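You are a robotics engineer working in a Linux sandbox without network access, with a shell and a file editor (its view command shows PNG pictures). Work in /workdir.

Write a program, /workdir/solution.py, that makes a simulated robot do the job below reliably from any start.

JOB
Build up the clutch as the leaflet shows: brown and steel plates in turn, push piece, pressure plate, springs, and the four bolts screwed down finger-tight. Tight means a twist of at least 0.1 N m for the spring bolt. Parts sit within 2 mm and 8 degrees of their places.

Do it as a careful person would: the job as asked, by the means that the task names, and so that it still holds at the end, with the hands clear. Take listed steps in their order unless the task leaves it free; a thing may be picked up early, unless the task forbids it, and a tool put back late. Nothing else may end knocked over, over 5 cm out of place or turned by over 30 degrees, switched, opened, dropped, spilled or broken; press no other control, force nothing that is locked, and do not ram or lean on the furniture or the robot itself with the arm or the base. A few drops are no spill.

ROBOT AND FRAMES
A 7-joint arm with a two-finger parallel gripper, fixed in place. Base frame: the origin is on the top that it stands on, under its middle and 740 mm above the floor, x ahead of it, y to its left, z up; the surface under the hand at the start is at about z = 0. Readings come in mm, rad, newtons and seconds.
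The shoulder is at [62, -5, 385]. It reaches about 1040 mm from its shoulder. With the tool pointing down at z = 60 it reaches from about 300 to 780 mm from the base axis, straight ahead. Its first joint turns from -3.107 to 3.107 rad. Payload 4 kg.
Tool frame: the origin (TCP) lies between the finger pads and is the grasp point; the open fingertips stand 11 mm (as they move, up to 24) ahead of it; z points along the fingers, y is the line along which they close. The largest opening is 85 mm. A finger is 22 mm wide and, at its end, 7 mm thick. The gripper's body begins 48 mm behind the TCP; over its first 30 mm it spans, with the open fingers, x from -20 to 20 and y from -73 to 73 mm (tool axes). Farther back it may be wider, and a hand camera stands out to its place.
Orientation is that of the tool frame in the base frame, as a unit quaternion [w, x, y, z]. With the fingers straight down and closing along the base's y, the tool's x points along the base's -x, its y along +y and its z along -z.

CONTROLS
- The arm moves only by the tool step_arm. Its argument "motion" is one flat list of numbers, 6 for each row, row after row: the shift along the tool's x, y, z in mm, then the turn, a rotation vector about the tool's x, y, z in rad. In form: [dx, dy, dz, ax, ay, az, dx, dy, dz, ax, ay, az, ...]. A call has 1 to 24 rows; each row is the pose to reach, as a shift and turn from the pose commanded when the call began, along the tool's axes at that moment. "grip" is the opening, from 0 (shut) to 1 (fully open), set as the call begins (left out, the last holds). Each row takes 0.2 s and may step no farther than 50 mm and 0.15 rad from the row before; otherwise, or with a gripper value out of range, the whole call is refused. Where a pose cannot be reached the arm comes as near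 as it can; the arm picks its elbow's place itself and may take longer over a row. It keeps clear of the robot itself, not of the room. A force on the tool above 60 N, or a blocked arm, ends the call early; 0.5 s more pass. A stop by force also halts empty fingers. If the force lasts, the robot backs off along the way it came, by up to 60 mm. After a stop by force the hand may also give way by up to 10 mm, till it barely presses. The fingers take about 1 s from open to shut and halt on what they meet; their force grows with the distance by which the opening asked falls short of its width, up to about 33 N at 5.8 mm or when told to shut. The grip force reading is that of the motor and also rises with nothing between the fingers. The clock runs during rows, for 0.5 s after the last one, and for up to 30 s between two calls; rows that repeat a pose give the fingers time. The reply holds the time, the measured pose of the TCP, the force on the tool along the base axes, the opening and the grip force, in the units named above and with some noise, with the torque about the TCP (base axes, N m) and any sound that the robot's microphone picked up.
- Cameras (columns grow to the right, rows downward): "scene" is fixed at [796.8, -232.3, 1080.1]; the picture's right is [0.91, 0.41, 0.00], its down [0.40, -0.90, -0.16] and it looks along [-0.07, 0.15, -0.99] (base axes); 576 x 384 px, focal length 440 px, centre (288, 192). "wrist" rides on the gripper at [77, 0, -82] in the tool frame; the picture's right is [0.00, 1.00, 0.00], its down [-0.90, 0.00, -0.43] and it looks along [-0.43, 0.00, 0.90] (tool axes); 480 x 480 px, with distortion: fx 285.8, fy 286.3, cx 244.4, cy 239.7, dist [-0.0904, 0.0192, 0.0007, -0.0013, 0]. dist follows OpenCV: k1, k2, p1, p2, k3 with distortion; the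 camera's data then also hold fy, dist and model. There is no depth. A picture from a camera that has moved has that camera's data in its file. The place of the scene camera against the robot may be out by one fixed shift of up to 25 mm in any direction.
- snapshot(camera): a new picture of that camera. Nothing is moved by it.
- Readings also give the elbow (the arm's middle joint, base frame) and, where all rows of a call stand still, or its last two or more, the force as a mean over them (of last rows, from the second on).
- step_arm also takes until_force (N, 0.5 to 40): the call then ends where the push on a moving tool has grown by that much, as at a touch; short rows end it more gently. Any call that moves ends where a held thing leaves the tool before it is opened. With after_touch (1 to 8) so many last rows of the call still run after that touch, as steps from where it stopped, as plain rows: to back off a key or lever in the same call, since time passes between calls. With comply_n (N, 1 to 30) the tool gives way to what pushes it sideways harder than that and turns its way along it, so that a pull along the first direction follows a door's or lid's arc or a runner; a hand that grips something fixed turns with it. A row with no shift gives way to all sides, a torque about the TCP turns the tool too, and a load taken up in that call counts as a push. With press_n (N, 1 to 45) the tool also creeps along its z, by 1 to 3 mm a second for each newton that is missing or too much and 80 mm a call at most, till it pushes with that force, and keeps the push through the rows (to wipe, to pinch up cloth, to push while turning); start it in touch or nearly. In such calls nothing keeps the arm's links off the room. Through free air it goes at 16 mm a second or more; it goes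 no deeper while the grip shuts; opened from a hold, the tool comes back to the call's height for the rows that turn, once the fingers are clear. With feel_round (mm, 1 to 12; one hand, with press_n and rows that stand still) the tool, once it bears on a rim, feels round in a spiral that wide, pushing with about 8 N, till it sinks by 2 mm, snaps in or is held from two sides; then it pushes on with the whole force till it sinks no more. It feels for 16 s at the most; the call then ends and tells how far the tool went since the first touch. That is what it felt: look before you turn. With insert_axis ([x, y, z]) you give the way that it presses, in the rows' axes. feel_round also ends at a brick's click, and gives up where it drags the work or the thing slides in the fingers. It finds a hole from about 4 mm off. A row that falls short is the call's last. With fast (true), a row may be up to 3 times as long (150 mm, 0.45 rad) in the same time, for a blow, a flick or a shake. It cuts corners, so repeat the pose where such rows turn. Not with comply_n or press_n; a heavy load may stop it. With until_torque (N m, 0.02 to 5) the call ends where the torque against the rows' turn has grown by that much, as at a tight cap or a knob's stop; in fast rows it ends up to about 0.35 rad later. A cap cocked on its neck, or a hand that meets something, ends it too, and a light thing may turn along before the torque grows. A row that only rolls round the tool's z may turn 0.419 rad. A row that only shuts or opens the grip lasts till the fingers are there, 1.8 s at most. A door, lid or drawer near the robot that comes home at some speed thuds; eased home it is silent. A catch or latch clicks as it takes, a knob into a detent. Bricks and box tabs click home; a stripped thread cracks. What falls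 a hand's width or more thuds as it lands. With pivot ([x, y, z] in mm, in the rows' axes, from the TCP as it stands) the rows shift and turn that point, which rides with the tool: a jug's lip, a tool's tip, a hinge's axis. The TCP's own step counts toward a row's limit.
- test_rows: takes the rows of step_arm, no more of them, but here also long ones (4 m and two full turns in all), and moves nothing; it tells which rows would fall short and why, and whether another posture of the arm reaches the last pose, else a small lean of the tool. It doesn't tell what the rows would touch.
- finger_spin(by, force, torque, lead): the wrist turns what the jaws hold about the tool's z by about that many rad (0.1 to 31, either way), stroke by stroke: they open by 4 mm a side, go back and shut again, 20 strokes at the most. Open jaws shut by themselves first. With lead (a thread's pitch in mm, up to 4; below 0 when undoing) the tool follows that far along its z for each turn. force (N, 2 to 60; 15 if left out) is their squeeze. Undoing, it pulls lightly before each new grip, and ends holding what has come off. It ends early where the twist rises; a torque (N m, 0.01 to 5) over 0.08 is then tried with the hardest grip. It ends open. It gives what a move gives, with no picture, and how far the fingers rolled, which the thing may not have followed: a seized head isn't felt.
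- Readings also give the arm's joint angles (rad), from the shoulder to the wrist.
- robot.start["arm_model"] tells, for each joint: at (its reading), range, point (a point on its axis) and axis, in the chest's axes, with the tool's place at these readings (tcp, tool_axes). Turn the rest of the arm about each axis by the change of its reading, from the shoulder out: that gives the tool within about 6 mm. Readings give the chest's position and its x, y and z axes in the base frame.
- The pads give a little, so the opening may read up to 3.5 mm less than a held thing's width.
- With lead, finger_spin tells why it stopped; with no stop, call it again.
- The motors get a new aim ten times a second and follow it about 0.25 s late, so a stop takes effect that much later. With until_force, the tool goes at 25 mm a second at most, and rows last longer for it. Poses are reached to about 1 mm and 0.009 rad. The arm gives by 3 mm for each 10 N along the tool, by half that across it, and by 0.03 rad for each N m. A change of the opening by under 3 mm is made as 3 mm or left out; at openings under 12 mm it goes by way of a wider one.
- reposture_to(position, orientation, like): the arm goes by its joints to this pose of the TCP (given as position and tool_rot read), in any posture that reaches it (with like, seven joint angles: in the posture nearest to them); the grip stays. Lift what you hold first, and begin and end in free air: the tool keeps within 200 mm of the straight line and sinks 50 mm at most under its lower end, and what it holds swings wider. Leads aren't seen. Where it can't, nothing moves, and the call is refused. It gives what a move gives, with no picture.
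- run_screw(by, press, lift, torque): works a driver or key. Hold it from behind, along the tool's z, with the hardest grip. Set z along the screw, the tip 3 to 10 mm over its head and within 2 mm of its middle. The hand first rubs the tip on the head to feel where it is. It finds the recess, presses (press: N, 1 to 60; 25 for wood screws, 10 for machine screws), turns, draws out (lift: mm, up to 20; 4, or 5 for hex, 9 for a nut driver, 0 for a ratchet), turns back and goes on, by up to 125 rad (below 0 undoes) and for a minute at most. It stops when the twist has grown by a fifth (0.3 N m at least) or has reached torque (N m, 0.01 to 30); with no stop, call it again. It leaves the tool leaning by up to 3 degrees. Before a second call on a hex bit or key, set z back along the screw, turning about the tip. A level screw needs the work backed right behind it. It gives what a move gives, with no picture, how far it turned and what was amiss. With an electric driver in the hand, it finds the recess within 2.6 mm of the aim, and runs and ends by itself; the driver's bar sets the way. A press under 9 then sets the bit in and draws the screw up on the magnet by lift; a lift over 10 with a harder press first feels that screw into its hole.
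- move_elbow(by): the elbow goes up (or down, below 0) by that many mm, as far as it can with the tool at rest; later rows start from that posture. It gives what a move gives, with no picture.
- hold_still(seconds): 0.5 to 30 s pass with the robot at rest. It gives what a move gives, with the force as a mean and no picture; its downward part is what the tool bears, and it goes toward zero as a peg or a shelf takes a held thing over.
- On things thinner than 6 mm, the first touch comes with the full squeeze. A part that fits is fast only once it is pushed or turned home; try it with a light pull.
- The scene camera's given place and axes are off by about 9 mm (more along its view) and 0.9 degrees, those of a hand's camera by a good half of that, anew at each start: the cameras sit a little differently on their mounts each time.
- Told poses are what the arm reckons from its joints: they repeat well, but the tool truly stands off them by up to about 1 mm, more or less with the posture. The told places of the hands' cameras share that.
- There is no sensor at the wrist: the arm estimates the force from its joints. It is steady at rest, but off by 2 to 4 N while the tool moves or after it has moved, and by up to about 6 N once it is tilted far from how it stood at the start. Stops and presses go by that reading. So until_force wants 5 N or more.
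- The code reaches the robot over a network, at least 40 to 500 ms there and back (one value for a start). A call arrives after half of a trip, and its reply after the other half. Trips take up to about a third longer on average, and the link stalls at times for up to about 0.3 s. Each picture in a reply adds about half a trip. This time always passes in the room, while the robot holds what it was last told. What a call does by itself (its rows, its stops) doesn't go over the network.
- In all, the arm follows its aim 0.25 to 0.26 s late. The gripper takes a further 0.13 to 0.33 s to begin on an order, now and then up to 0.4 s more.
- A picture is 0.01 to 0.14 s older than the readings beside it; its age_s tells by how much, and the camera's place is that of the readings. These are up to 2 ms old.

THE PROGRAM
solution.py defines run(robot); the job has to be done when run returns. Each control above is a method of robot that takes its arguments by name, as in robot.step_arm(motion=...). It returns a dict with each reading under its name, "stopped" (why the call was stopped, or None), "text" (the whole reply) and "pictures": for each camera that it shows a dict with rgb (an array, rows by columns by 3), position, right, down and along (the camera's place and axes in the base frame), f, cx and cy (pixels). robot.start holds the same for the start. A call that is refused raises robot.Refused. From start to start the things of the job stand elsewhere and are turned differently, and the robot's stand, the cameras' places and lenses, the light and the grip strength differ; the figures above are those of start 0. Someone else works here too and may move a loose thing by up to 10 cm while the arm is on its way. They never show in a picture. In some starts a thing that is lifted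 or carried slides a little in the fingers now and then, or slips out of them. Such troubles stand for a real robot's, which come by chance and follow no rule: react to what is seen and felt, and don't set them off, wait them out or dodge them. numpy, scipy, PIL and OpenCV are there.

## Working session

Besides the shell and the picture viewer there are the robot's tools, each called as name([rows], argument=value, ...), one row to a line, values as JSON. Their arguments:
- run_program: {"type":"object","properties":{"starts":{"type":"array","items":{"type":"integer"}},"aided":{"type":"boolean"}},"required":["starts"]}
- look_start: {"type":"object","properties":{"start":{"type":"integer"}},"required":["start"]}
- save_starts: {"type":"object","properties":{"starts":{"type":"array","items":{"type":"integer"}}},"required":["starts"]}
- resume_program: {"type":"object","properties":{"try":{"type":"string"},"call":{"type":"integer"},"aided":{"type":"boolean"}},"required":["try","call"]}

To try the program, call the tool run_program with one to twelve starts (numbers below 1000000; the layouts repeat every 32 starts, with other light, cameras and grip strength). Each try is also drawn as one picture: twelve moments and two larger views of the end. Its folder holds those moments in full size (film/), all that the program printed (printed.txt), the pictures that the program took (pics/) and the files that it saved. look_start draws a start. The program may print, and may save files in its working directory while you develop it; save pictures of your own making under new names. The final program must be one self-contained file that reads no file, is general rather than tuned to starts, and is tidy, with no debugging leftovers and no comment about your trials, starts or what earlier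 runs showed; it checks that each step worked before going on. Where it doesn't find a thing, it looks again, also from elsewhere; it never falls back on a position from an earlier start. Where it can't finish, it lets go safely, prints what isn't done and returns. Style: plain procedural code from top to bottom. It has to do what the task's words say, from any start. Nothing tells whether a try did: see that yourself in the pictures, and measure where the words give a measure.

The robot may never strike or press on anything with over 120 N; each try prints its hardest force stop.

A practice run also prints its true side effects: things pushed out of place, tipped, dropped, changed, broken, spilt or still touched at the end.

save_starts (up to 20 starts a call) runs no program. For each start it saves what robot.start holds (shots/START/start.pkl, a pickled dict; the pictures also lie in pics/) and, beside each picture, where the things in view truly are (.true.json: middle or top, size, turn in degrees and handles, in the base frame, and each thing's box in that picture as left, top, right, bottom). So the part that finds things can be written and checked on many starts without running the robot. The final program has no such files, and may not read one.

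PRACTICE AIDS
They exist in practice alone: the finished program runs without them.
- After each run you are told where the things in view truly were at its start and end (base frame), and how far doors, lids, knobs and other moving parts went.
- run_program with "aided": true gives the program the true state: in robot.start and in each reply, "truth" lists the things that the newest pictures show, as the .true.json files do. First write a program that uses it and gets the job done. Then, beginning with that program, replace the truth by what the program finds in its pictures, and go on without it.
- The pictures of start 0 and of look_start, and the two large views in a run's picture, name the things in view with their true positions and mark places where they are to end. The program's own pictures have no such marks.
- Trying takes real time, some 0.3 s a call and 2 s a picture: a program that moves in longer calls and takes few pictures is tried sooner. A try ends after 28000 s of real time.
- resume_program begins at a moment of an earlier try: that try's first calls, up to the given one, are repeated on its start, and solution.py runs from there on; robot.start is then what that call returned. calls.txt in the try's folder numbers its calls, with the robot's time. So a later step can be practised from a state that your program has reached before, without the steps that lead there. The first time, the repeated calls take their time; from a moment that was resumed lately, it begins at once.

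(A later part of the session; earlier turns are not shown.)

View /workdir/v/a.png

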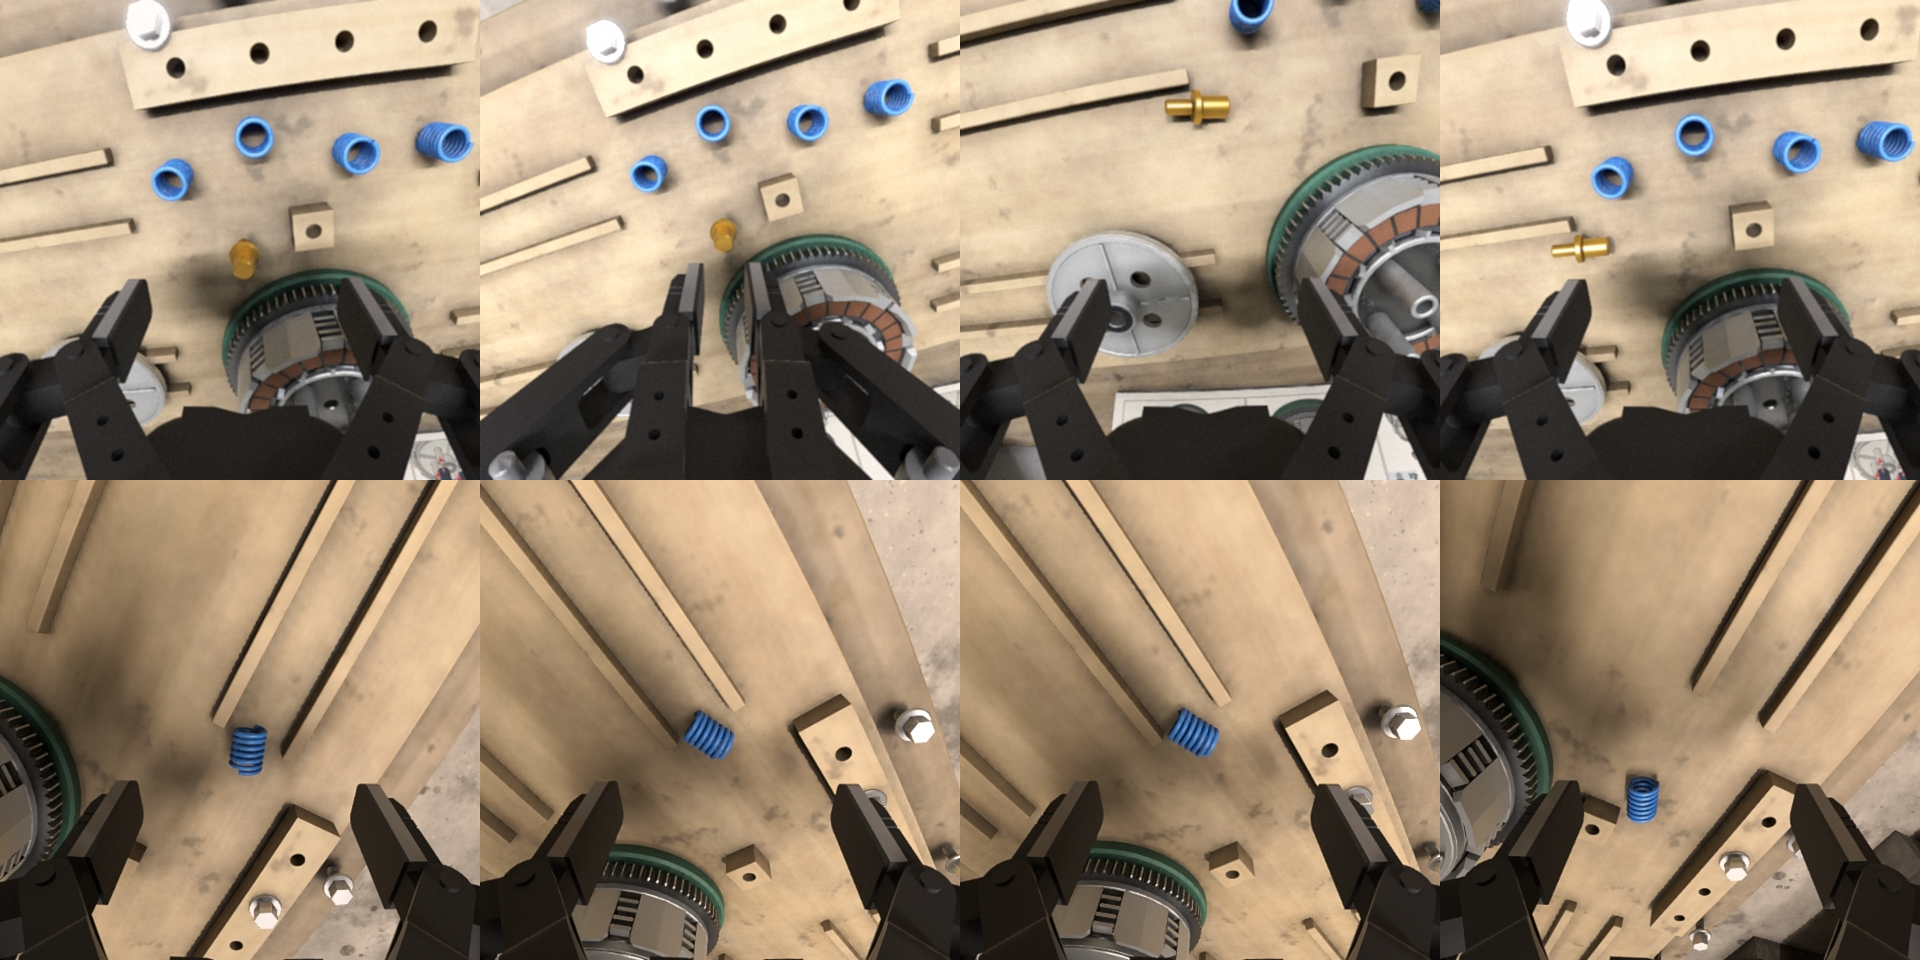

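```bash
cd /workdir; ls; wc -l src/*; df -h . | tail -1; cat src/1_base.py
```

```text
__pycache__
bak
dev
pics
runs
shots
solution.py
src
start0
v
  393 src/1_base.py
  271 src/2_vision.py
  316 src/3_parts.py
  169 src/4_look.py
  252 src/5_plan.py
  309 src/6_work.py
 1710 total
/dev/vda        252G  8.2G   74G  10% /
"""Builds up the clutch: seven plates, push piece, pressure plate, four springs, four bolts.

The scene camera finds the basket roughly. The wrist camera is then calibrated on the basket's
posts and finds everything else. Lengths are in mm, angles in rad, poses are 4 x 4 matrices in
the base frame. The board frame lies on the table under the basket's middle, with x towards the
steel plates and y towards the leaflet.
"""
from functools import cache, partial
from itertools import pairwise, product
from types import SimpleNamespace

import cv2
import numpy as np
from scipy.ndimage import gaussian_filter1d, map_coordinates, minimum_filter1d
from scipy.optimize import least_squares
from scipy.spatial.transform import Rotation

DEG = np.pi / 180
UP = np.array([0.0, 0.0, 1.0])

# The parts board and the basket, in the board frame.
BOARD_FRONT, BOARD_TOP, RAIL_TOP = -230.0, 12.0, 22.0
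STACK_FOOT, HUB_FLOOR, HUB_TOP, RIM_TOP, POST_TOP = 46.0, 65.0, 68.0, 72.0, 97.0
POSTS = np.array([[18, 18, 0], [-18, -18, 0], [-18, 18, 0], [18, -18, 0]], float)
FIXTURES = (  # x from, x to, y from, y to, top
    [(-407, 407, BOARD_FRONT, 86, BOARD_TOP), (-12, 12, -122, -98, 29), (-86, 86, -220, -190, 28)]
    + [(x, x + 295, row + side - 4, row + side + 4, RAIL_TOP)
       for x in (-402, 107) for row in (8, -148) for side in (-22, 22)])
WORK_AREA, CELL = (-500, 500, -290, 180), 2.0

# Each kind of part as a stack of cylinders along its own z: radius, from, to.
SHAPES = {
    "friction plate": [(53.5, -1.5, 1.5)],
    "steel plate": [(53.5, -1, 1)],
    "pressure plate": [(54, 0, 7.5), (12.6, 7.5, 24.5)],
    "push piece": [(4, -15, 0), (9, 0, 4), (6, 4, 20)],
    "spring": [(10, -12.5, 12.5)],
    "bolt": [(3, -14.5, 0), (10.3, 0, 1.7), (7.4, 1.7, 10.4)],
    "post top": [(6, -15, 0)],
}
HEX_CORNER = SHAPES["bolt"][2][0]
# Rounded edges show a little inside these shapes.
LOOKS = {**SHAPES, "spring": [(9.4, -10.7, 10.7)], "pressure plate": [(54, 7.3, 7.5), (12.6, 7.5, 24.5)],
         "push piece": [(3.85, -14.5, 0), (8.6, 0, 4), (5.8, 4, 19.4)]}
RINGS = ("friction plate", "steel plate")
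PLATES = RINGS + ("pressure plate",)
COUNTS = {"pressure plate": 1, "friction plate": 4, "steel plate": 3, "spring": 4, "push piece": 1, "bolt": 4}
# Where the pads hold the top end of a solid part: level on its axis, width, wanted length of contact.
HOLDS = {"pressure plate": (18.5, 25.5, 6), "push piece": (16, 11.8, 3.5), "spring": (7, 19.5, 4.5), "bolt": (7, 13, 4)}
# Where else they can hold a toppled one, from the side: level, width, cost.
SIDE_HOLDS = {"push piece": [(2, 17.7, 2.5), (16, 11.8, 3), (-9, 7.8, 4)], "spring": [(4, 19.5, 2.5)],
              "bolt": [(0.8, 20.6, 3), (-9, 6, 4)]}
# Pinches across a ring's band, at a tab or a tooth: turn from the ring's x, radius, width.
RING_HOLDS = {"friction plate": (0, 51.2, 21), "steel plate": (15 * DEG, 45.5, 15.5)}
# Ways to close in on a part, the roomiest first: extra opening, gap to its neighbours, cost.
APPROACHES = ((8, 5, 0), (8, 3, 0.4), (7, 1, 1.2), (4.5, 1, 2), (4.5, 0, 3))
# From how high a part may be let go to slide down to its seat.
HIGHEST_RELEASE = {"friction plate": 86, "steel plate": 91, "pressure plate": 87, "push piece": 74, "spring": 95}
PERIODS = {"friction plate": 45 * DEG, "steel plate": 30 * DEG, "pressure plate": 90 * DEG, "bolt": 60 * DEG}
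RESTING_LEANS = {"push piece": (0, 101, 180), "spring": (0, 90), "bolt": (0, 63, 115, 180)}  # degrees

PITCH, THREAD = 1.25, 7.0  # the bolts' thread, and how much of it is screwed in
TIGHT = 0.16  # the twist in N m at which turning ends

# The wrist camera's nominal place in the tool frame.
EYE = np.array([77.0, 0.0, -82.0])

S = SimpleNamespace()  # what is known about the robot and the scene


# ---------------------------------------------------------------- poses

def pose_of(position=(0, 0, 0), turn=(0, 0, 0)):
    """The pose with this position and this rotation vector."""
    pose = np.eye(4)
    pose[:3, :3] = cv2.Rodrigues(np.array(turn, float))[0]
    pose[:3, 3] = position
    return pose


def turn_of(pose):
    return Rotation.from_matrix(pose[:3, :3]).as_rotvec()


def placed(pose, points):
    return np.asarray(points, float) @ pose[:3, :3].T + pose[:3, 3]


def local(pose, points):
    return (np.asarray(points, float) - pose[:3, 3]) @ pose[:3, :3]


def moved_to(pose, position):
    pose = pose.copy()
    pose[:3, 3] = position
    return pose


def raised(pose, height):
    return moved_to(pose, pose[:3, 3] + height * UP)


def spin(angle):
    return pose_of(turn=angle * UP)


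def upturned(pose):
    return pose @ pose_of(turn=(np.pi, 0, 0))


def between(start, goal, share):
    step = np.linalg.inv(start) @ goal
    return start @ pose_of(share * step[:3, 3], share * turn_of(step))


def distance(a, b):
    return float(np.linalg.norm(a[:3, 3] - b[:3, 3]))


def lean_of(pose):
    """The angle between the pose's z and the vertical."""
    return float(np.arccos(np.clip(pose[2, 2], -1, 1)))


def heading_of(pose):
    return float(np.arctan2(pose[1, 0], pose[0, 0]))


def wrapped(angle, period=2 * np.pi):
    return (angle + period / 2) % period - period / 2


def outward(angles):
    angles = np.asarray(angles, float)
    return np.stack([np.cos(angles), np.sin(angles), 0 * angles], -1)


def hand_down(heading, tilt=0.0):
    """Fingers down, the camera towards the heading; a tilt swings the fingertips that way too."""
    return upturned(spin(heading)) @ pose_of(turn=(0, tilt, 0))


# ---------------------------------------------------------------- the arm's and the hand's shape

def measure_arm(start):
    model = start["arm_model"]
    points = np.array(model["point"] + [model["tcp"]], float)
    S.links = np.linalg.norm(np.diff(points[1::2], axis=0), axis=1)
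    S.shoulder = np.array([*points[0, :2], points[1, 2]]) + start["chest position"]
    S.limits = np.array(model["range"], float)


def arm_at(joints):
    """The tool's pose, and the places of elbow and wrist, at these joint angles."""
    pose, places = pose_of(S.shoulder) @ spin(joints[0]), []
    for bend, roll, link in zip(joints[1::2], joints[2::2], S.links):
        pose = pose @ pose_of(turn=(0, bend, 0)) @ pose_of((0, 0, link), -roll * UP)
        places.append(pose[:3, 3])
    return pose @ spin(np.pi), places[0], places[1]


def joints_for(tool):
    """Joint angles with the elbow up that reach this pose with room to spare, or None."""
    upper, fore, hand = S.links
    wrist = tool[:3, 3] - hand * tool[:3, 2] - S.shoulder
    cosine = (wrist @ wrist - upper ** 2 - fore ** 2) / (2 * upper * fore)
    if not np.cos(S.limits[3, 1] - 0.08) < cosine < np.cos(0.42):
        return None
    swing, elbow = np.arctan2(wrist[1], wrist[0]), np.arccos(cosine)
    shoulder = (np.arctan2(np.hypot(*wrist[:2]), wrist[2])
                - np.arctan2(fore * np.sin(elbow), upper + fore * cosine))
    rest = (spin(swing) @ pose_of(turn=(0, shoulder + elbow, 0))).T @ tool @ spin(np.pi)
    first, last = np.arctan2(rest[1, 2], rest[0, 2]), np.arctan2(rest[2, 1], -rest[2, 0])
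    bend = np.arccos(np.clip(rest[2, 2], -1, 1))
    if abs(first) > 2.2:
        first, bend, last = wrapped(first + np.pi), -bend, wrapped(last + np.pi)
    joints = np.array([swing, shoulder, 0, elbow, -first, bend, -last])
    return joints if abs(bend) < S.limits[5, 1] - 0.15 and abs(last) < 2.8 else None


def awkwardness(joints):
    """Grows towards a straight wrist, a stretched elbow and the ends of the wrist's rolls."""
    return (12 * max(0, 0.4 - abs(joints[5])) + 3 * max(0, 0.7 - joints[3])
            + 0.3 * abs(joints[4]) + 0.2 * abs(joints[6]) + 2 * max(0, abs(joints[6]) - 2))


def tip_reach(width):
    """How far the fingertips stand ahead of the TCP at this opening."""
    return 24.4 - 13.3 * ((width - 8) / 77) ** 2


def hand_boxes(width):
    """The hand at this opening as boxes in the tool frame: (x range, y range, z range)."""
    half, tip = width / 2, tip_reach(width)
    boxes = []
    for side in (1, -1):
        for x, y, z in ((11, (half, half + 7), (tip - 38, tip)),
                        (8, (half + 7, half + 13.5), (tip - 40, tip - 6)),
                        (20, (half, half + 31), (tip - 58, tip - 36))):
            boxes.append(((-x, x), sorted(side * v for v in y), z))
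    return boxes + [((-20, 20), (-73, 73), (-100, -38 - width / 8)),
                    ((-52, 40), (-45, 45), (-165, -82)),
                    ((40, 100), (-18, 18), (-135, -78)),
                    ((35, 86), (-48, 48), (-165, -138)),
                    ((-48, 48), (-48, 48), (-360, -165))]


@cache
def hand_points(width):
    """Points on the hand's surface in the tool frame, and the room each of them needs."""
    points, room = [], []
    for number, box in enumerate(hand_boxes(width)):
        finger = number in (0, 1, 3, 4)
        gap = 3.7 if finger else 10 if number < 7 else 24
        axes = [np.linspace(low, high, int((high - low) / gap) + 2) for low, high in box]
        grid = np.stack(np.meshgrid(*axes, indexing="ij"), -1).reshape(-1, 3)
        grid = grid[np.isclose(grid[:, :, None], np.array(box, float)).any(axis=(1, 2))]
        points.append(grid)
        room.append(np.full(len(grid), 0.0 if finger else 6.0))
    return np.vstack(points), np.concatenate(room)


# ---------------------------------------------------------------- what stands in the way

@cache
def surface_points(kind):
    """Points that cover a part, in its own frame."""
    if kind in RINGS:
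        radii = np.arange(41, 62, 2.0) if kind == "friction plate" else np.arange(37.5, 54, 2.0)
        return np.vstack([radius * outward(np.arange(0, 2 * np.pi, 0.025)) + z * UP
                          for radius in radii for z in SHAPES[kind][0][1:]])
    rounds = []
    for radius, low, high in SHAPES[kind]:
        levels = [(radius, z) for z in np.arange(low, high, 1.5)]
        levels += [(r, z) for r in np.arange(radius, 0, -1.5) for z in (low, high)]
        rounds += [r * outward(np.arange(0, 2 * np.pi, 1.2 / r)) + z * UP for r, z in levels]
    return np.vstack(rounds)


def cells_of(points):
    """Rows and columns of the relief under these points."""
    spots = np.rint(local(S.board, points)[..., :2] + 600).astype(int).clip(0, 1199)
    return spots[..., 1], spots[..., 0]


def bare_relief():
    """The heights of table, board, basket, leaflet and robot stand, on a 1 mm grid."""
    y, x = np.mgrid[-600:600, -600:600].astype(np.float32)
    relief = np.clip(1.45 * (y - S.leaflet_foot), 0, 280).astype(np.float32)
    for x0, x1, y0, y1, top in FIXTURES:
        relief[(x >= x0) & (x <= x1) & (y >= y0) & (y <= y1)] = top
    basket = ((76, 40), (62, RIM_TOP), (56, STACK_FOOT), (39.5, HUB_TOP), (33, HUB_FLOOR))
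    discs = ([(S.basket[:3, 3], *disc) for disc in basket] + [(post, 6, POST_TOP) for post in placed(S.basket, POSTS)]
             + [(S.shoulder, 170, 130), (S.shoulder, 70, 450)])
    for middle, radius, top in discs:
        middle_x, middle_y, _ = local(S.board, middle).tolist()
        relief[np.hypot(x - middle_x, y - middle_y) <= radius] = top
    return relief + float(S.board[2, 3])


def widened(relief, margin):
    shape = cv2.MORPH_ELLIPSE if margin < 6 else cv2.MORPH_RECT
    return cv2.dilate(relief, cv2.getStructuringElement(shape, (2 * margin + 1,) * 2))


def relief_without(spared=None):
    """The heights of everything known, but for one loose part."""
    exact, rough = np.zeros_like(S.bare), np.zeros_like(S.bare)
    for part in S.parts + S.fitted:
        if part is not spared:
            points = placed(part.pose, surface_points(part.kind))
            np.maximum.at(exact if part.measured else rough, cells_of(points), points[:, 2])
    return np.maximum(S.bare, np.maximum(widened(exact, 1), widened(rough, 3)))


def clearance(tool, hand, relief):
    """How far the hand could sink from this pose before it meets the relief."""
    points = placed(tool, hand[0])
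    return float((points[:, 2] - hand[1] - relief[cells_of(points)]).min())


def arm_clearance(joints, hand, relief):
    tool, elbow, wrist = arm_at(joints)
    forearm = np.linspace(elbow, wrist, 8)
    return min(clearance(tool, hand, relief), float((forearm[:, 2] - 60 - relief[cells_of(forearm)]).min()))


# ---------------------------------------------------------------- moving

def note(reply, settled=True):
    """Takes in a reply's readings, and keeps track of the pose that the arm was last told."""
    w, x, y, z = reply["tool_rot"]
    S.tool = pose_of(reply["position"], Rotation.from_quat([x, y, z, w]).as_rotvec())
    S.joints, S.width = np.array(reply["joint angles"]), reply["width"]
    S.holding = reply["finger_force"] > 10 and "left the tool" not in (reply["stopped"] or "")
    if reply["stopped"] or S.aim is None or distance(S.aim, S.tool) > 3:
        S.aim = S.tool
    elif settled:
        S.aim = between(S.aim, S.tool, 0.3)
    return reply


def steps_between(start, goal, step):
    way = np.linalg.inv(start) @ goal
    count = int(max(np.linalg.norm(way[:3, 3]) / step, np.linalg.norm(turn_of(way)) / 0.12)) + 1
    return [between(start, goal, (k + 1) / count) for k in range(count)]


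def rows_to(poses):
    """Poses as the arm's rows: shifts and turns from the pose that it was last told."""
    steps = [np.linalg.inv(S.aim) @ pose for pose in poses]
    return [float(x) for step in steps for x in (*step[:3, 3], *turn_of(step))]


def move(goal, step=40.0, via=(), **options):
    """Moves the tool along straight lines. Returns why it ended early, or None."""
    poses = [pose for leg in pairwise([S.aim, *via, goal]) for pose in steps_between(*leg, step)]
    for _ in range(4 + len(poses) // 24):
        reply = S.robot.step_arm(motion=rows_to(poses[:24]), **options)
        S.aim, poses = poses[:24][-1], poses[24:]
        note(reply, settled="until_force" not in options)
        if reply["stopped"] or (not poses and distance(S.tool, goal) < 3):
            return reply["stopped"]
        poses = steps_between(S.aim, (poses or [goal])[0], step) + poses[1:]
    return "out of reach"


def feel_to(goal, step=2.0, force=7.0):
    """Moves gently until the goal or a touch. Returns how far from the goal it ended."""
    for _ in range(2):
        if not move(goal, step, until_force=force):
            return 0.0
    return distance(S.tool, goal)


def settle_at(goal):
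    """Repeats a pose until the readings agree closely with it."""
    for _ in range(4):
        if move(goal) or distance(S.tool, goal) < 0.45:
            return


def set_grip(opening):
    rows = 2 + int(abs(opening - S.width) / 17)
    reply = S.robot.step_arm(motion=[0.0] * 6 * rows, grip=float(np.clip(opening / 85, 0, 1)))
    return note(reply, settled=False)


def reposture(goal, joints):
    x, y, z, w = Rotation.from_matrix(goal[:3, :3]).as_quat().tolist()
    try:
        reply = S.robot.reposture_to(position=goal[:3, 3].tolist(), orientation=[w, x, y, z],
                                     like=joints.tolist())
    except S.robot.Refused:
        return False
    S.aim = goal
    return not note(reply)["stopped"]


def travel(goal, opening=None):
    """Takes the empty hand to a pose, as high over everything as needed. Tells if it got there."""
    opening = S.width if opening is None else opening
    relief, hand = widened(relief_without(), 15), hand_points(max(opening, S.width))
    if opening > S.width + 3:
        move(raised(S.aim, max(0, 15 - clearance(S.aim, hand, relief))))
        set_grip(opening)
    for rise, drop in sorted(product((0, 50, 110, 200), repeat=2), key=sum):
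        first = S.joints if rise == 0 else joints_for(raised(S.aim, rise))
        last = joints_for(raised(goal, drop))
        if first is None or last is None:
            continue
        if min(arm_clearance(joints, hand, relief) for joints in np.linspace(first, last, 25)) < 25:
            continue
        if rise:
            move(raised(S.aim, rise))
        if reposture(raised(goal, drop), last):
            if opening < S.width - 3:
                set_grip(opening)
            return not (drop and move(goal, 25))
        break
    set_grip(opening)
    return not move(goal, via=route(S.aim, goal, hand, relief, 25))


def route(start, goal, body, relief, margin):
    """Poses between two poses that rise once and sink once, and keep a body over the relief."""
    poses = [start, *steps_between(start, goal, 20)]
    least = np.array([pose[2, 3] + margin - clearance(pose, body, relief) for pose in poses])
    least[[0, -1]] = np.maximum(least[[0, -1]], (start[2, 3], goal[2, 3]))
    heights = np.minimum(np.maximum.accumulate(least), np.maximum.accumulate(least[::-1])[::-1])
    return [moved_to(pose, (*pose[:2, 3], height)) for pose, height in zip(poses, heights)]
```

```bash
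cd /workdir; cat src/2_vision.py
```

```text
# ---------------------------------------------------------------- pictures

def prepared(shot, width=None):
    """A camera's picture with its lens, its pose and its colours; width is the hand's opening."""
    axes = np.array([shot["right"], shot["down"], shot["along"]], float).T
    smooth = cv2.GaussianBlur(shot["rgb"].astype(np.float32), (0, 0), 0.8)
    red, green, blue = cv2.split(np.log(smooth + 6))
    picture = SimpleNamespace(
        told=pose_of(shot["position"], Rotation.from_matrix(axes).as_rotvec()),
        focal=np.array([shot["f"], shot.get("fy", shot["f"])]),
        centre=np.array([shot["cx"], shot["cy"]]) - 0.5,
        dist=np.array(shot.get("dist", np.zeros(5)), float),
        tones=np.sqrt(shot["rgb"].astype(np.float32) / 255),
        light=green, redness=red - green, blueness=blue - red,
        free=np.ones(green.shape, np.uint8), tool=S.tool, width=width, contrast={}, tints={}, ground={})
    picture.pose = picture.told
    if width is not None:
        remount(picture)
    return picture


def remount(picture):
    """Applies the wrist camera's calibration to a picture and masks the hand in it."""
    picture.pose = picture.told @ S.mount
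    picture.free[:] = 1
    for box in hand_boxes(picture.width)[:6]:
        corners = project(picture, placed(picture.tool, list(product(*box))))
        cv2.fillConvexPoly(picture.free, cv2.convexHull(corners.round().astype(np.int32)), 0)
    half, tip = picture.width / 2, tip_reach(picture.width)
    for side in (1, -1):
        linkage = [(x, side * y, z) for x in (-20, 20)
                   for y, z in ((half, tip - 38), (half + 31, tip - 38), (0, -48), (0, -80), (73, -80))]
        corners = project(picture, placed(picture.tool, linkage))
        cv2.fillConvexPoly(picture.free, cv2.convexHull(corners.round().astype(np.int32)), 0)
    picture.free = cv2.erode(picture.free, np.ones((7, 7), np.uint8), borderValue=0)


def take_picture(camera="wrist"):
    shot = S.robot.snapshot(camera=camera)["pictures"][camera]
    return prepared(shot, S.width if camera == "wrist" else None)


def project(picture, points, pose=None):
    """The pixels (column, row) at which these points show."""
    seen = local(picture.pose if pose is None else pose, points)
    flat = np.clip(seen[..., :2] / np.maximum(seen[..., 2:], 1), -2, 2)
    x, y = flat[..., 0], flat[..., 1]
    k1, k2, p1, p2, k3 = picture.dist
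    square = x * x + y * y
    gain = 1 + square * (k1 + square * (k2 + square * k3))
    bent = np.stack([x * gain + 2 * p1 * x * y + p2 * (square + 2 * x * x),
                     y * gain + p1 * (square + 2 * y * y) + 2 * p2 * x * y], -1)
    return bent * picture.focal + picture.centre


def sample(layer, pixels):
    return map_coordinates(layer, [pixels[..., 1], pixels[..., 0]], order=1, mode="nearest")


def in_view(picture, pixels):
    rows, columns = picture.free.shape
    column, row = np.rint(np.moveaxis(pixels, -1, 0)).astype(int)
    inside = (column > 1) & (column < columns - 2) & (row > 1) & (row < rows - 2)
    return inside & (picture.free[row.clip(0, rows - 1), column.clip(0, columns - 1)] > 0)


def level_grid(middle, half, cell):
    """A level square of points around a middle."""
    steps = np.arange(-round(half / cell), round(half / cell) + 1) * cell
    x, y = np.meshgrid(steps, steps)
    return np.stack([x, y, 0 * x], -1) + middle


def band_mean(values, known, inner, outer, cell):
    """The mean of a map's known values over a round band about each cell, and the known share."""
    size = int(outer / cell) + 1
    radius = np.hypot(*np.mgrid[-size:size + 1, -size:size + 1]) * cell
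    kernel = np.clip((outer - radius) / cell + 0.5, 0, 1) - np.clip((inner - radius) / cell + 0.5, 0, 1) * (inner > 0)
    kernel = (kernel / kernel.sum()).astype(np.float32)
    total, share = (cv2.filter2D(layer.astype(np.float32), -1, kernel, borderType=cv2.BORDER_CONSTANT)
                    for layer in (values * known, known))
    return total / np.maximum(share, 0.05), share


def peaks(score, least, apart):
    """The cells of a map's peaks, the highest first."""
    score, found = score.astype(np.float32), []
    while score.max() > least and len(found) < 12:
        row, column = np.unravel_index(score.argmax(), score.shape)
        found.append((row, column))
        cv2.circle(score, (int(column), int(row)), int(apart), float(least) - 1, -1)
    return found


# ---------------------------------------------------------------- fitting outlines to pictures

def circle(radius, height, count, middle=(0, 0, 0)):
    """An outline: rows of a point and the outline's direction there, in a part's frame."""
    angles = (np.arange(count) + 0.5) * 2 * np.pi / count
    return np.c_[radius * outward(angles) + height * UP + middle, outward(angles + np.pi / 2)]


def trace(picture, pose, outline):
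    """Where an outline shows in a picture, and the directions across it there."""
    pixels = project(picture, placed(pose, outline[:, :3]))
    along = project(picture, placed(pose, outline[:, :3] + 0.1 * outline[:, 3:])) - pixels
    along /= np.maximum(np.linalg.norm(along, axis=-1, keepdims=True), 1e-9)
    return pixels, along[..., ::-1] * (1, -1)


def nearest_edges(picture, pixels, across, reach):
    """How far from each pixel, across the outline, the clearest edge lies, and how clear it is."""
    steps = np.arange(-reach - 2, reach + 2.01, 0.25)
    lines = pixels[:, None] + steps[:, None] * across[:, None]
    along = across[:, None, ::-1] * (1, -1)
    profile = np.array([sum(sample(picture.tones[..., channel], lines + side * along) for side in (-1, 0, 1))
                        for channel in range(3)]) / 3
    slopes = 4 * gaussian_filter1d(profile, 2.5, axis=2, order=1)
    strength = np.sqrt(slopes.mean(0) ** 2 + 9 * slopes.var(0))
    peak = np.zeros(strength.shape, bool)
    peak[:, 8:-8] = (strength[:, 8:-8] >= strength[:, 7:-9]) & (strength[:, 8:-8] > strength[:, 9:-7])
    best = (peak * np.sqrt(strength) * np.exp(-0.5 * (steps / reach) ** 2)).argmax(1).clip(1)
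    index = np.arange(len(best))
    before, top, after = (strength[index, best + k] for k in (-1, 0, 1))
    shift = steps[best] + 0.125 * np.clip((before - after) / np.minimum(before - 2 * top + after, -1e-9), -1, 1)
    return shift, peak[index, best] * top / (top + 0.012)


def fit(pictures, outline_for, pose, spread, reaches, axes=np.eye(3)):
    """Fits a part's pose to the edges in pictures. Returns the pose and the share that agrees.

    outline_for gives the outline seen from a place in the part's frame. spread tells how far
    each of the pose's shifts and turns along the axes may plausibly be off; zero holds it fixed.
    """
    spread, change, agreeing = np.array(spread, float), np.zeros(6), 0.0

    def changed(by):
        shift, turn = (by * spread).reshape(2, 3) @ axes.T
        return moved_to(pose_of(turn=turn) @ pose, pose[:3, 3] + shift)

    for reach in reaches:
        matches = []
        for picture in pictures:
            outline = outline_for(local(changed(change), picture.pose[:3, 3]))
            pixels, across = trace(picture, changed(change), outline)
            seen = in_view(picture, pixels)
            if seen.sum() > 5:
                shift, weight = nearest_edges(picture, pixels[seen], across[seen], reach)
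                edges = pixels[seen] + shift[:, None] * across[seen]
                matches.append((picture, outline[seen, :3], edges, across[seen], weight))
        if not matches:
            return pose, 0.0

        def misses(by):
            trial = changed(by)
            return np.concatenate([((project(picture, placed(trial, points)) - edges) * across).sum(1)
                                   for picture, points, edges, across, _ in matches])

        weights = np.concatenate([match[4] for match in matches])
        slopes = np.array([(misses(change + 0.01 * axis) - misses(change)) / 0.01 for axis in np.eye(6)]).T
        for _ in range(6):
            miss = misses(change)
            trust = weights / (1 + (miss / (0.3 * reach)) ** 2) ** 2
            change = change - np.linalg.solve(slopes.T * trust @ slopes + np.eye(6), slopes.T @ (trust * miss) + change)
        agreeing = float(np.mean((abs(misses(change)) < 0.8) & (weights > 0.4)))
    return changed(change), agreeing


def edge_scores(picture, points, directions, blur):
    """For many trial outlines at once: how clearly the picture has edges along each of them."""
    if blur not in picture.contrast:
        smooth = cv2.GaussianBlur(picture.tones, (0, 0), blur)
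        grey = smooth.mean(2, keepdims=True)
        layers = np.concatenate([grey, 1.7 * (smooth - grey)], 2)
        slope = np.gradient(layers, axis=1) + 1j * np.gradient(layers, axis=0)
        power = (abs(slope) ** 2).sum(2)
        picture.contrast[blur] = (slope ** 2).sum(2) / (power + (0.012 / blur) ** 2)
    pixels = project(picture, points)
    along = (project(picture, points + 0.1 * directions) - pixels) @ (1, 1j)
    field = picture.contrast[blur]
    value = sample(field.real, pixels) + 1j * sample(field.imag, pixels)
    agreement = -(value * np.conj(along) ** 2).real / np.maximum(abs(along) ** 2, 1e-12)
    seen = in_view(picture, pixels)
    return (np.maximum(agreement, 0) ** 2 * seen).sum(-1) / np.maximum(seen.sum(-1), 0.3 * seen.shape[-1])


def shift_scores(pictures, outline_for, pose, shifts, blur):
    """For each of these shifts of a part, how well its outline lies on edges."""
    scores = 0
    for picture in pictures:
        outline = outline_for(local(pose, picture.pose[:3, 3]))
        scores = scores + edge_scores(picture, placed(pose, outline[:, :3]) + shifts[:, None],
                                      outline[:, 3:] @ pose[:3, :3].T, blur) / len(pictures)
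    return scores


# ---------------------------------------------------------------- the basket and the calibration

def find_board(picture):
    """The board's rough pose from the scene camera: the basket's green foot, and the brown plates."""
    grid = level_grid((500, 0, 20), 700, 2.5)
    pixels = project(picture, grid)
    seen = in_view(picture, pixels)
    redness, blueness = sample(picture.redness, pixels), sample(picture.blueness, pixels)
    redness, blueness = redness - np.median(redness[seen]), blueness - np.median(blueness[seen])
    green = np.clip(np.minimum(-redness - 0.1, 0.06 - redness - blueness) / 0.08, 0, 1)
    inside, outside = (band_mean(blueness, seen, *band, 2.5)[0] for band in ((0, 62), (85, 105)))
    foot, share = band_mean(green, seen, 66, 78, 2.5)
    score = (foot - band_mean(green, seen, 82, 95, 2.5)[0] + 0.5 * np.clip(inside - outside, -1, 0.4)) * (share > 0.95)
    basket = grid[np.unravel_index(score.argmax(), score.shape)]
    brown = band_mean(redness, seen, 43, 52, 2.5)[0] - np.maximum(
        band_mean(redness, seen, 25, 36, 2.5)[0], band_mean(redness, seen, 60, 70, 2.5)[0])
    brown[(np.linalg.norm(grid - basket, axis=2) > 420) | (share < 0.7)] = 0
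    plates = [grid[cell] for cell in peaks(brown, max(0.05, 0.5 * brown.max()), 40)]
    if score.max() < 0.24 or not plates:
        return None
    x, y, _ = np.mean(plates, axis=0) - basket
    return pose_of(basket * (1, 1, 0), (np.arctan2(y, x) - np.arctan2(-70, -255)) * UP)


def post_outline(blur, eye):
    """The bright rims of the post tops, widened by an angle of blur; a fitted bolt shows its washer instead."""
    bolts, glare = sum(part.kind == "bolt" for part in S.fitted), blur * np.linalg.norm(eye)
    return np.vstack([circle(10.3 + glare, 3.2, 24, post) for post in POSTS[:bolts]]
                     + [circle(radius, 0, 24, post) for post in POSTS[bolts:] for radius in (4 - glare, 6 + glare)])


def fit_posts(pictures, guess, spread, reaches):
    fits = [fit(pictures, partial(post_outline, blur), guess, spread, reaches) for blur in (0, 0.0015, 0.003, 0.0045)]
    return max(fits, key=lambda result: result[1])


def find_posts(picture, guess, within):
    """Searches a picture for the four post tops around a guess. Returns their pose, or None."""
    best = (0.0, None)
    for height in (-8, -4, 0, 4, 8):
        grid = level_grid(guess[:3, 3] + height * UP, within + 40, 0.5)
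        pixels = project(picture, grid)
        light, seen = sample(picture.light, pixels), in_view(picture, pixels)
        bore, wall, around = (band_mean(light, seen, *band, 0.5)[0] for band in ((0, 3), (4.3, 5.7), (6.8, 8)))
        response = np.clip(np.minimum(wall - bore, 2 * (wall - around)), 0, 1) * seen
        size = len(grid) - 120
        for angle in heading_of(guess) + np.arange(-45, 45, 1.5) * DEG:
            corners = np.rint(placed(spin(angle), POSTS) / 0.5).astype(int) + 60
            total = sum(response[y:y + size, x:x + size] for x, y, _ in corners)
            row, column = np.unravel_index(total.argmax(), total.shape)
            if total.max() > best[0]:
                best = (total.max(), pose_of(grid[row + 60, column + 60], angle * UP))
    if best[1] is None:
        return None
    pose, agreeing = fit_posts([picture], best[1], (3, 3, 6, 0, 0, 0.05), (2.5, 1.5, 1.5))
    return pose if agreeing > 0.5 else None


def adjust_mount(views, posts, height_spread):
    """Finds the camera's mount and the posts' pose that agree best with all views of the posts."""
    pixels = [project(picture, placed(seen, POSTS)) for picture, seen in views]

    def misses(x):
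        mount = pose_of(x[:3], x[3:6] / 200)
        points = placed(moved_to(spin(x[9] / 25) @ posts, posts[:3, 3] + x[6:9]), POSTS)
        slips = x[10:].reshape(-1, 3)
        seen = [(project(picture, points + slip, picture.told @ mount) - target).ravel() / 0.15
                for (picture, _), target, slip in zip(views, pixels, slips)]
        return np.concatenate(seen + [x[:3] / 5, x[3:6] / 2, [x[8] / height_spread], slips.ravel() / 0.25])

    x = least_squares(misses, np.zeros(10 + 3 * len(views)), loss="soft_l1", f_scale=2).x
    S.mount = pose_of(x[:3], x[3:6] / 200)
    return moved_to(spin(x[9] / 25) @ posts, posts[:3, 3] + x[6:9])
```

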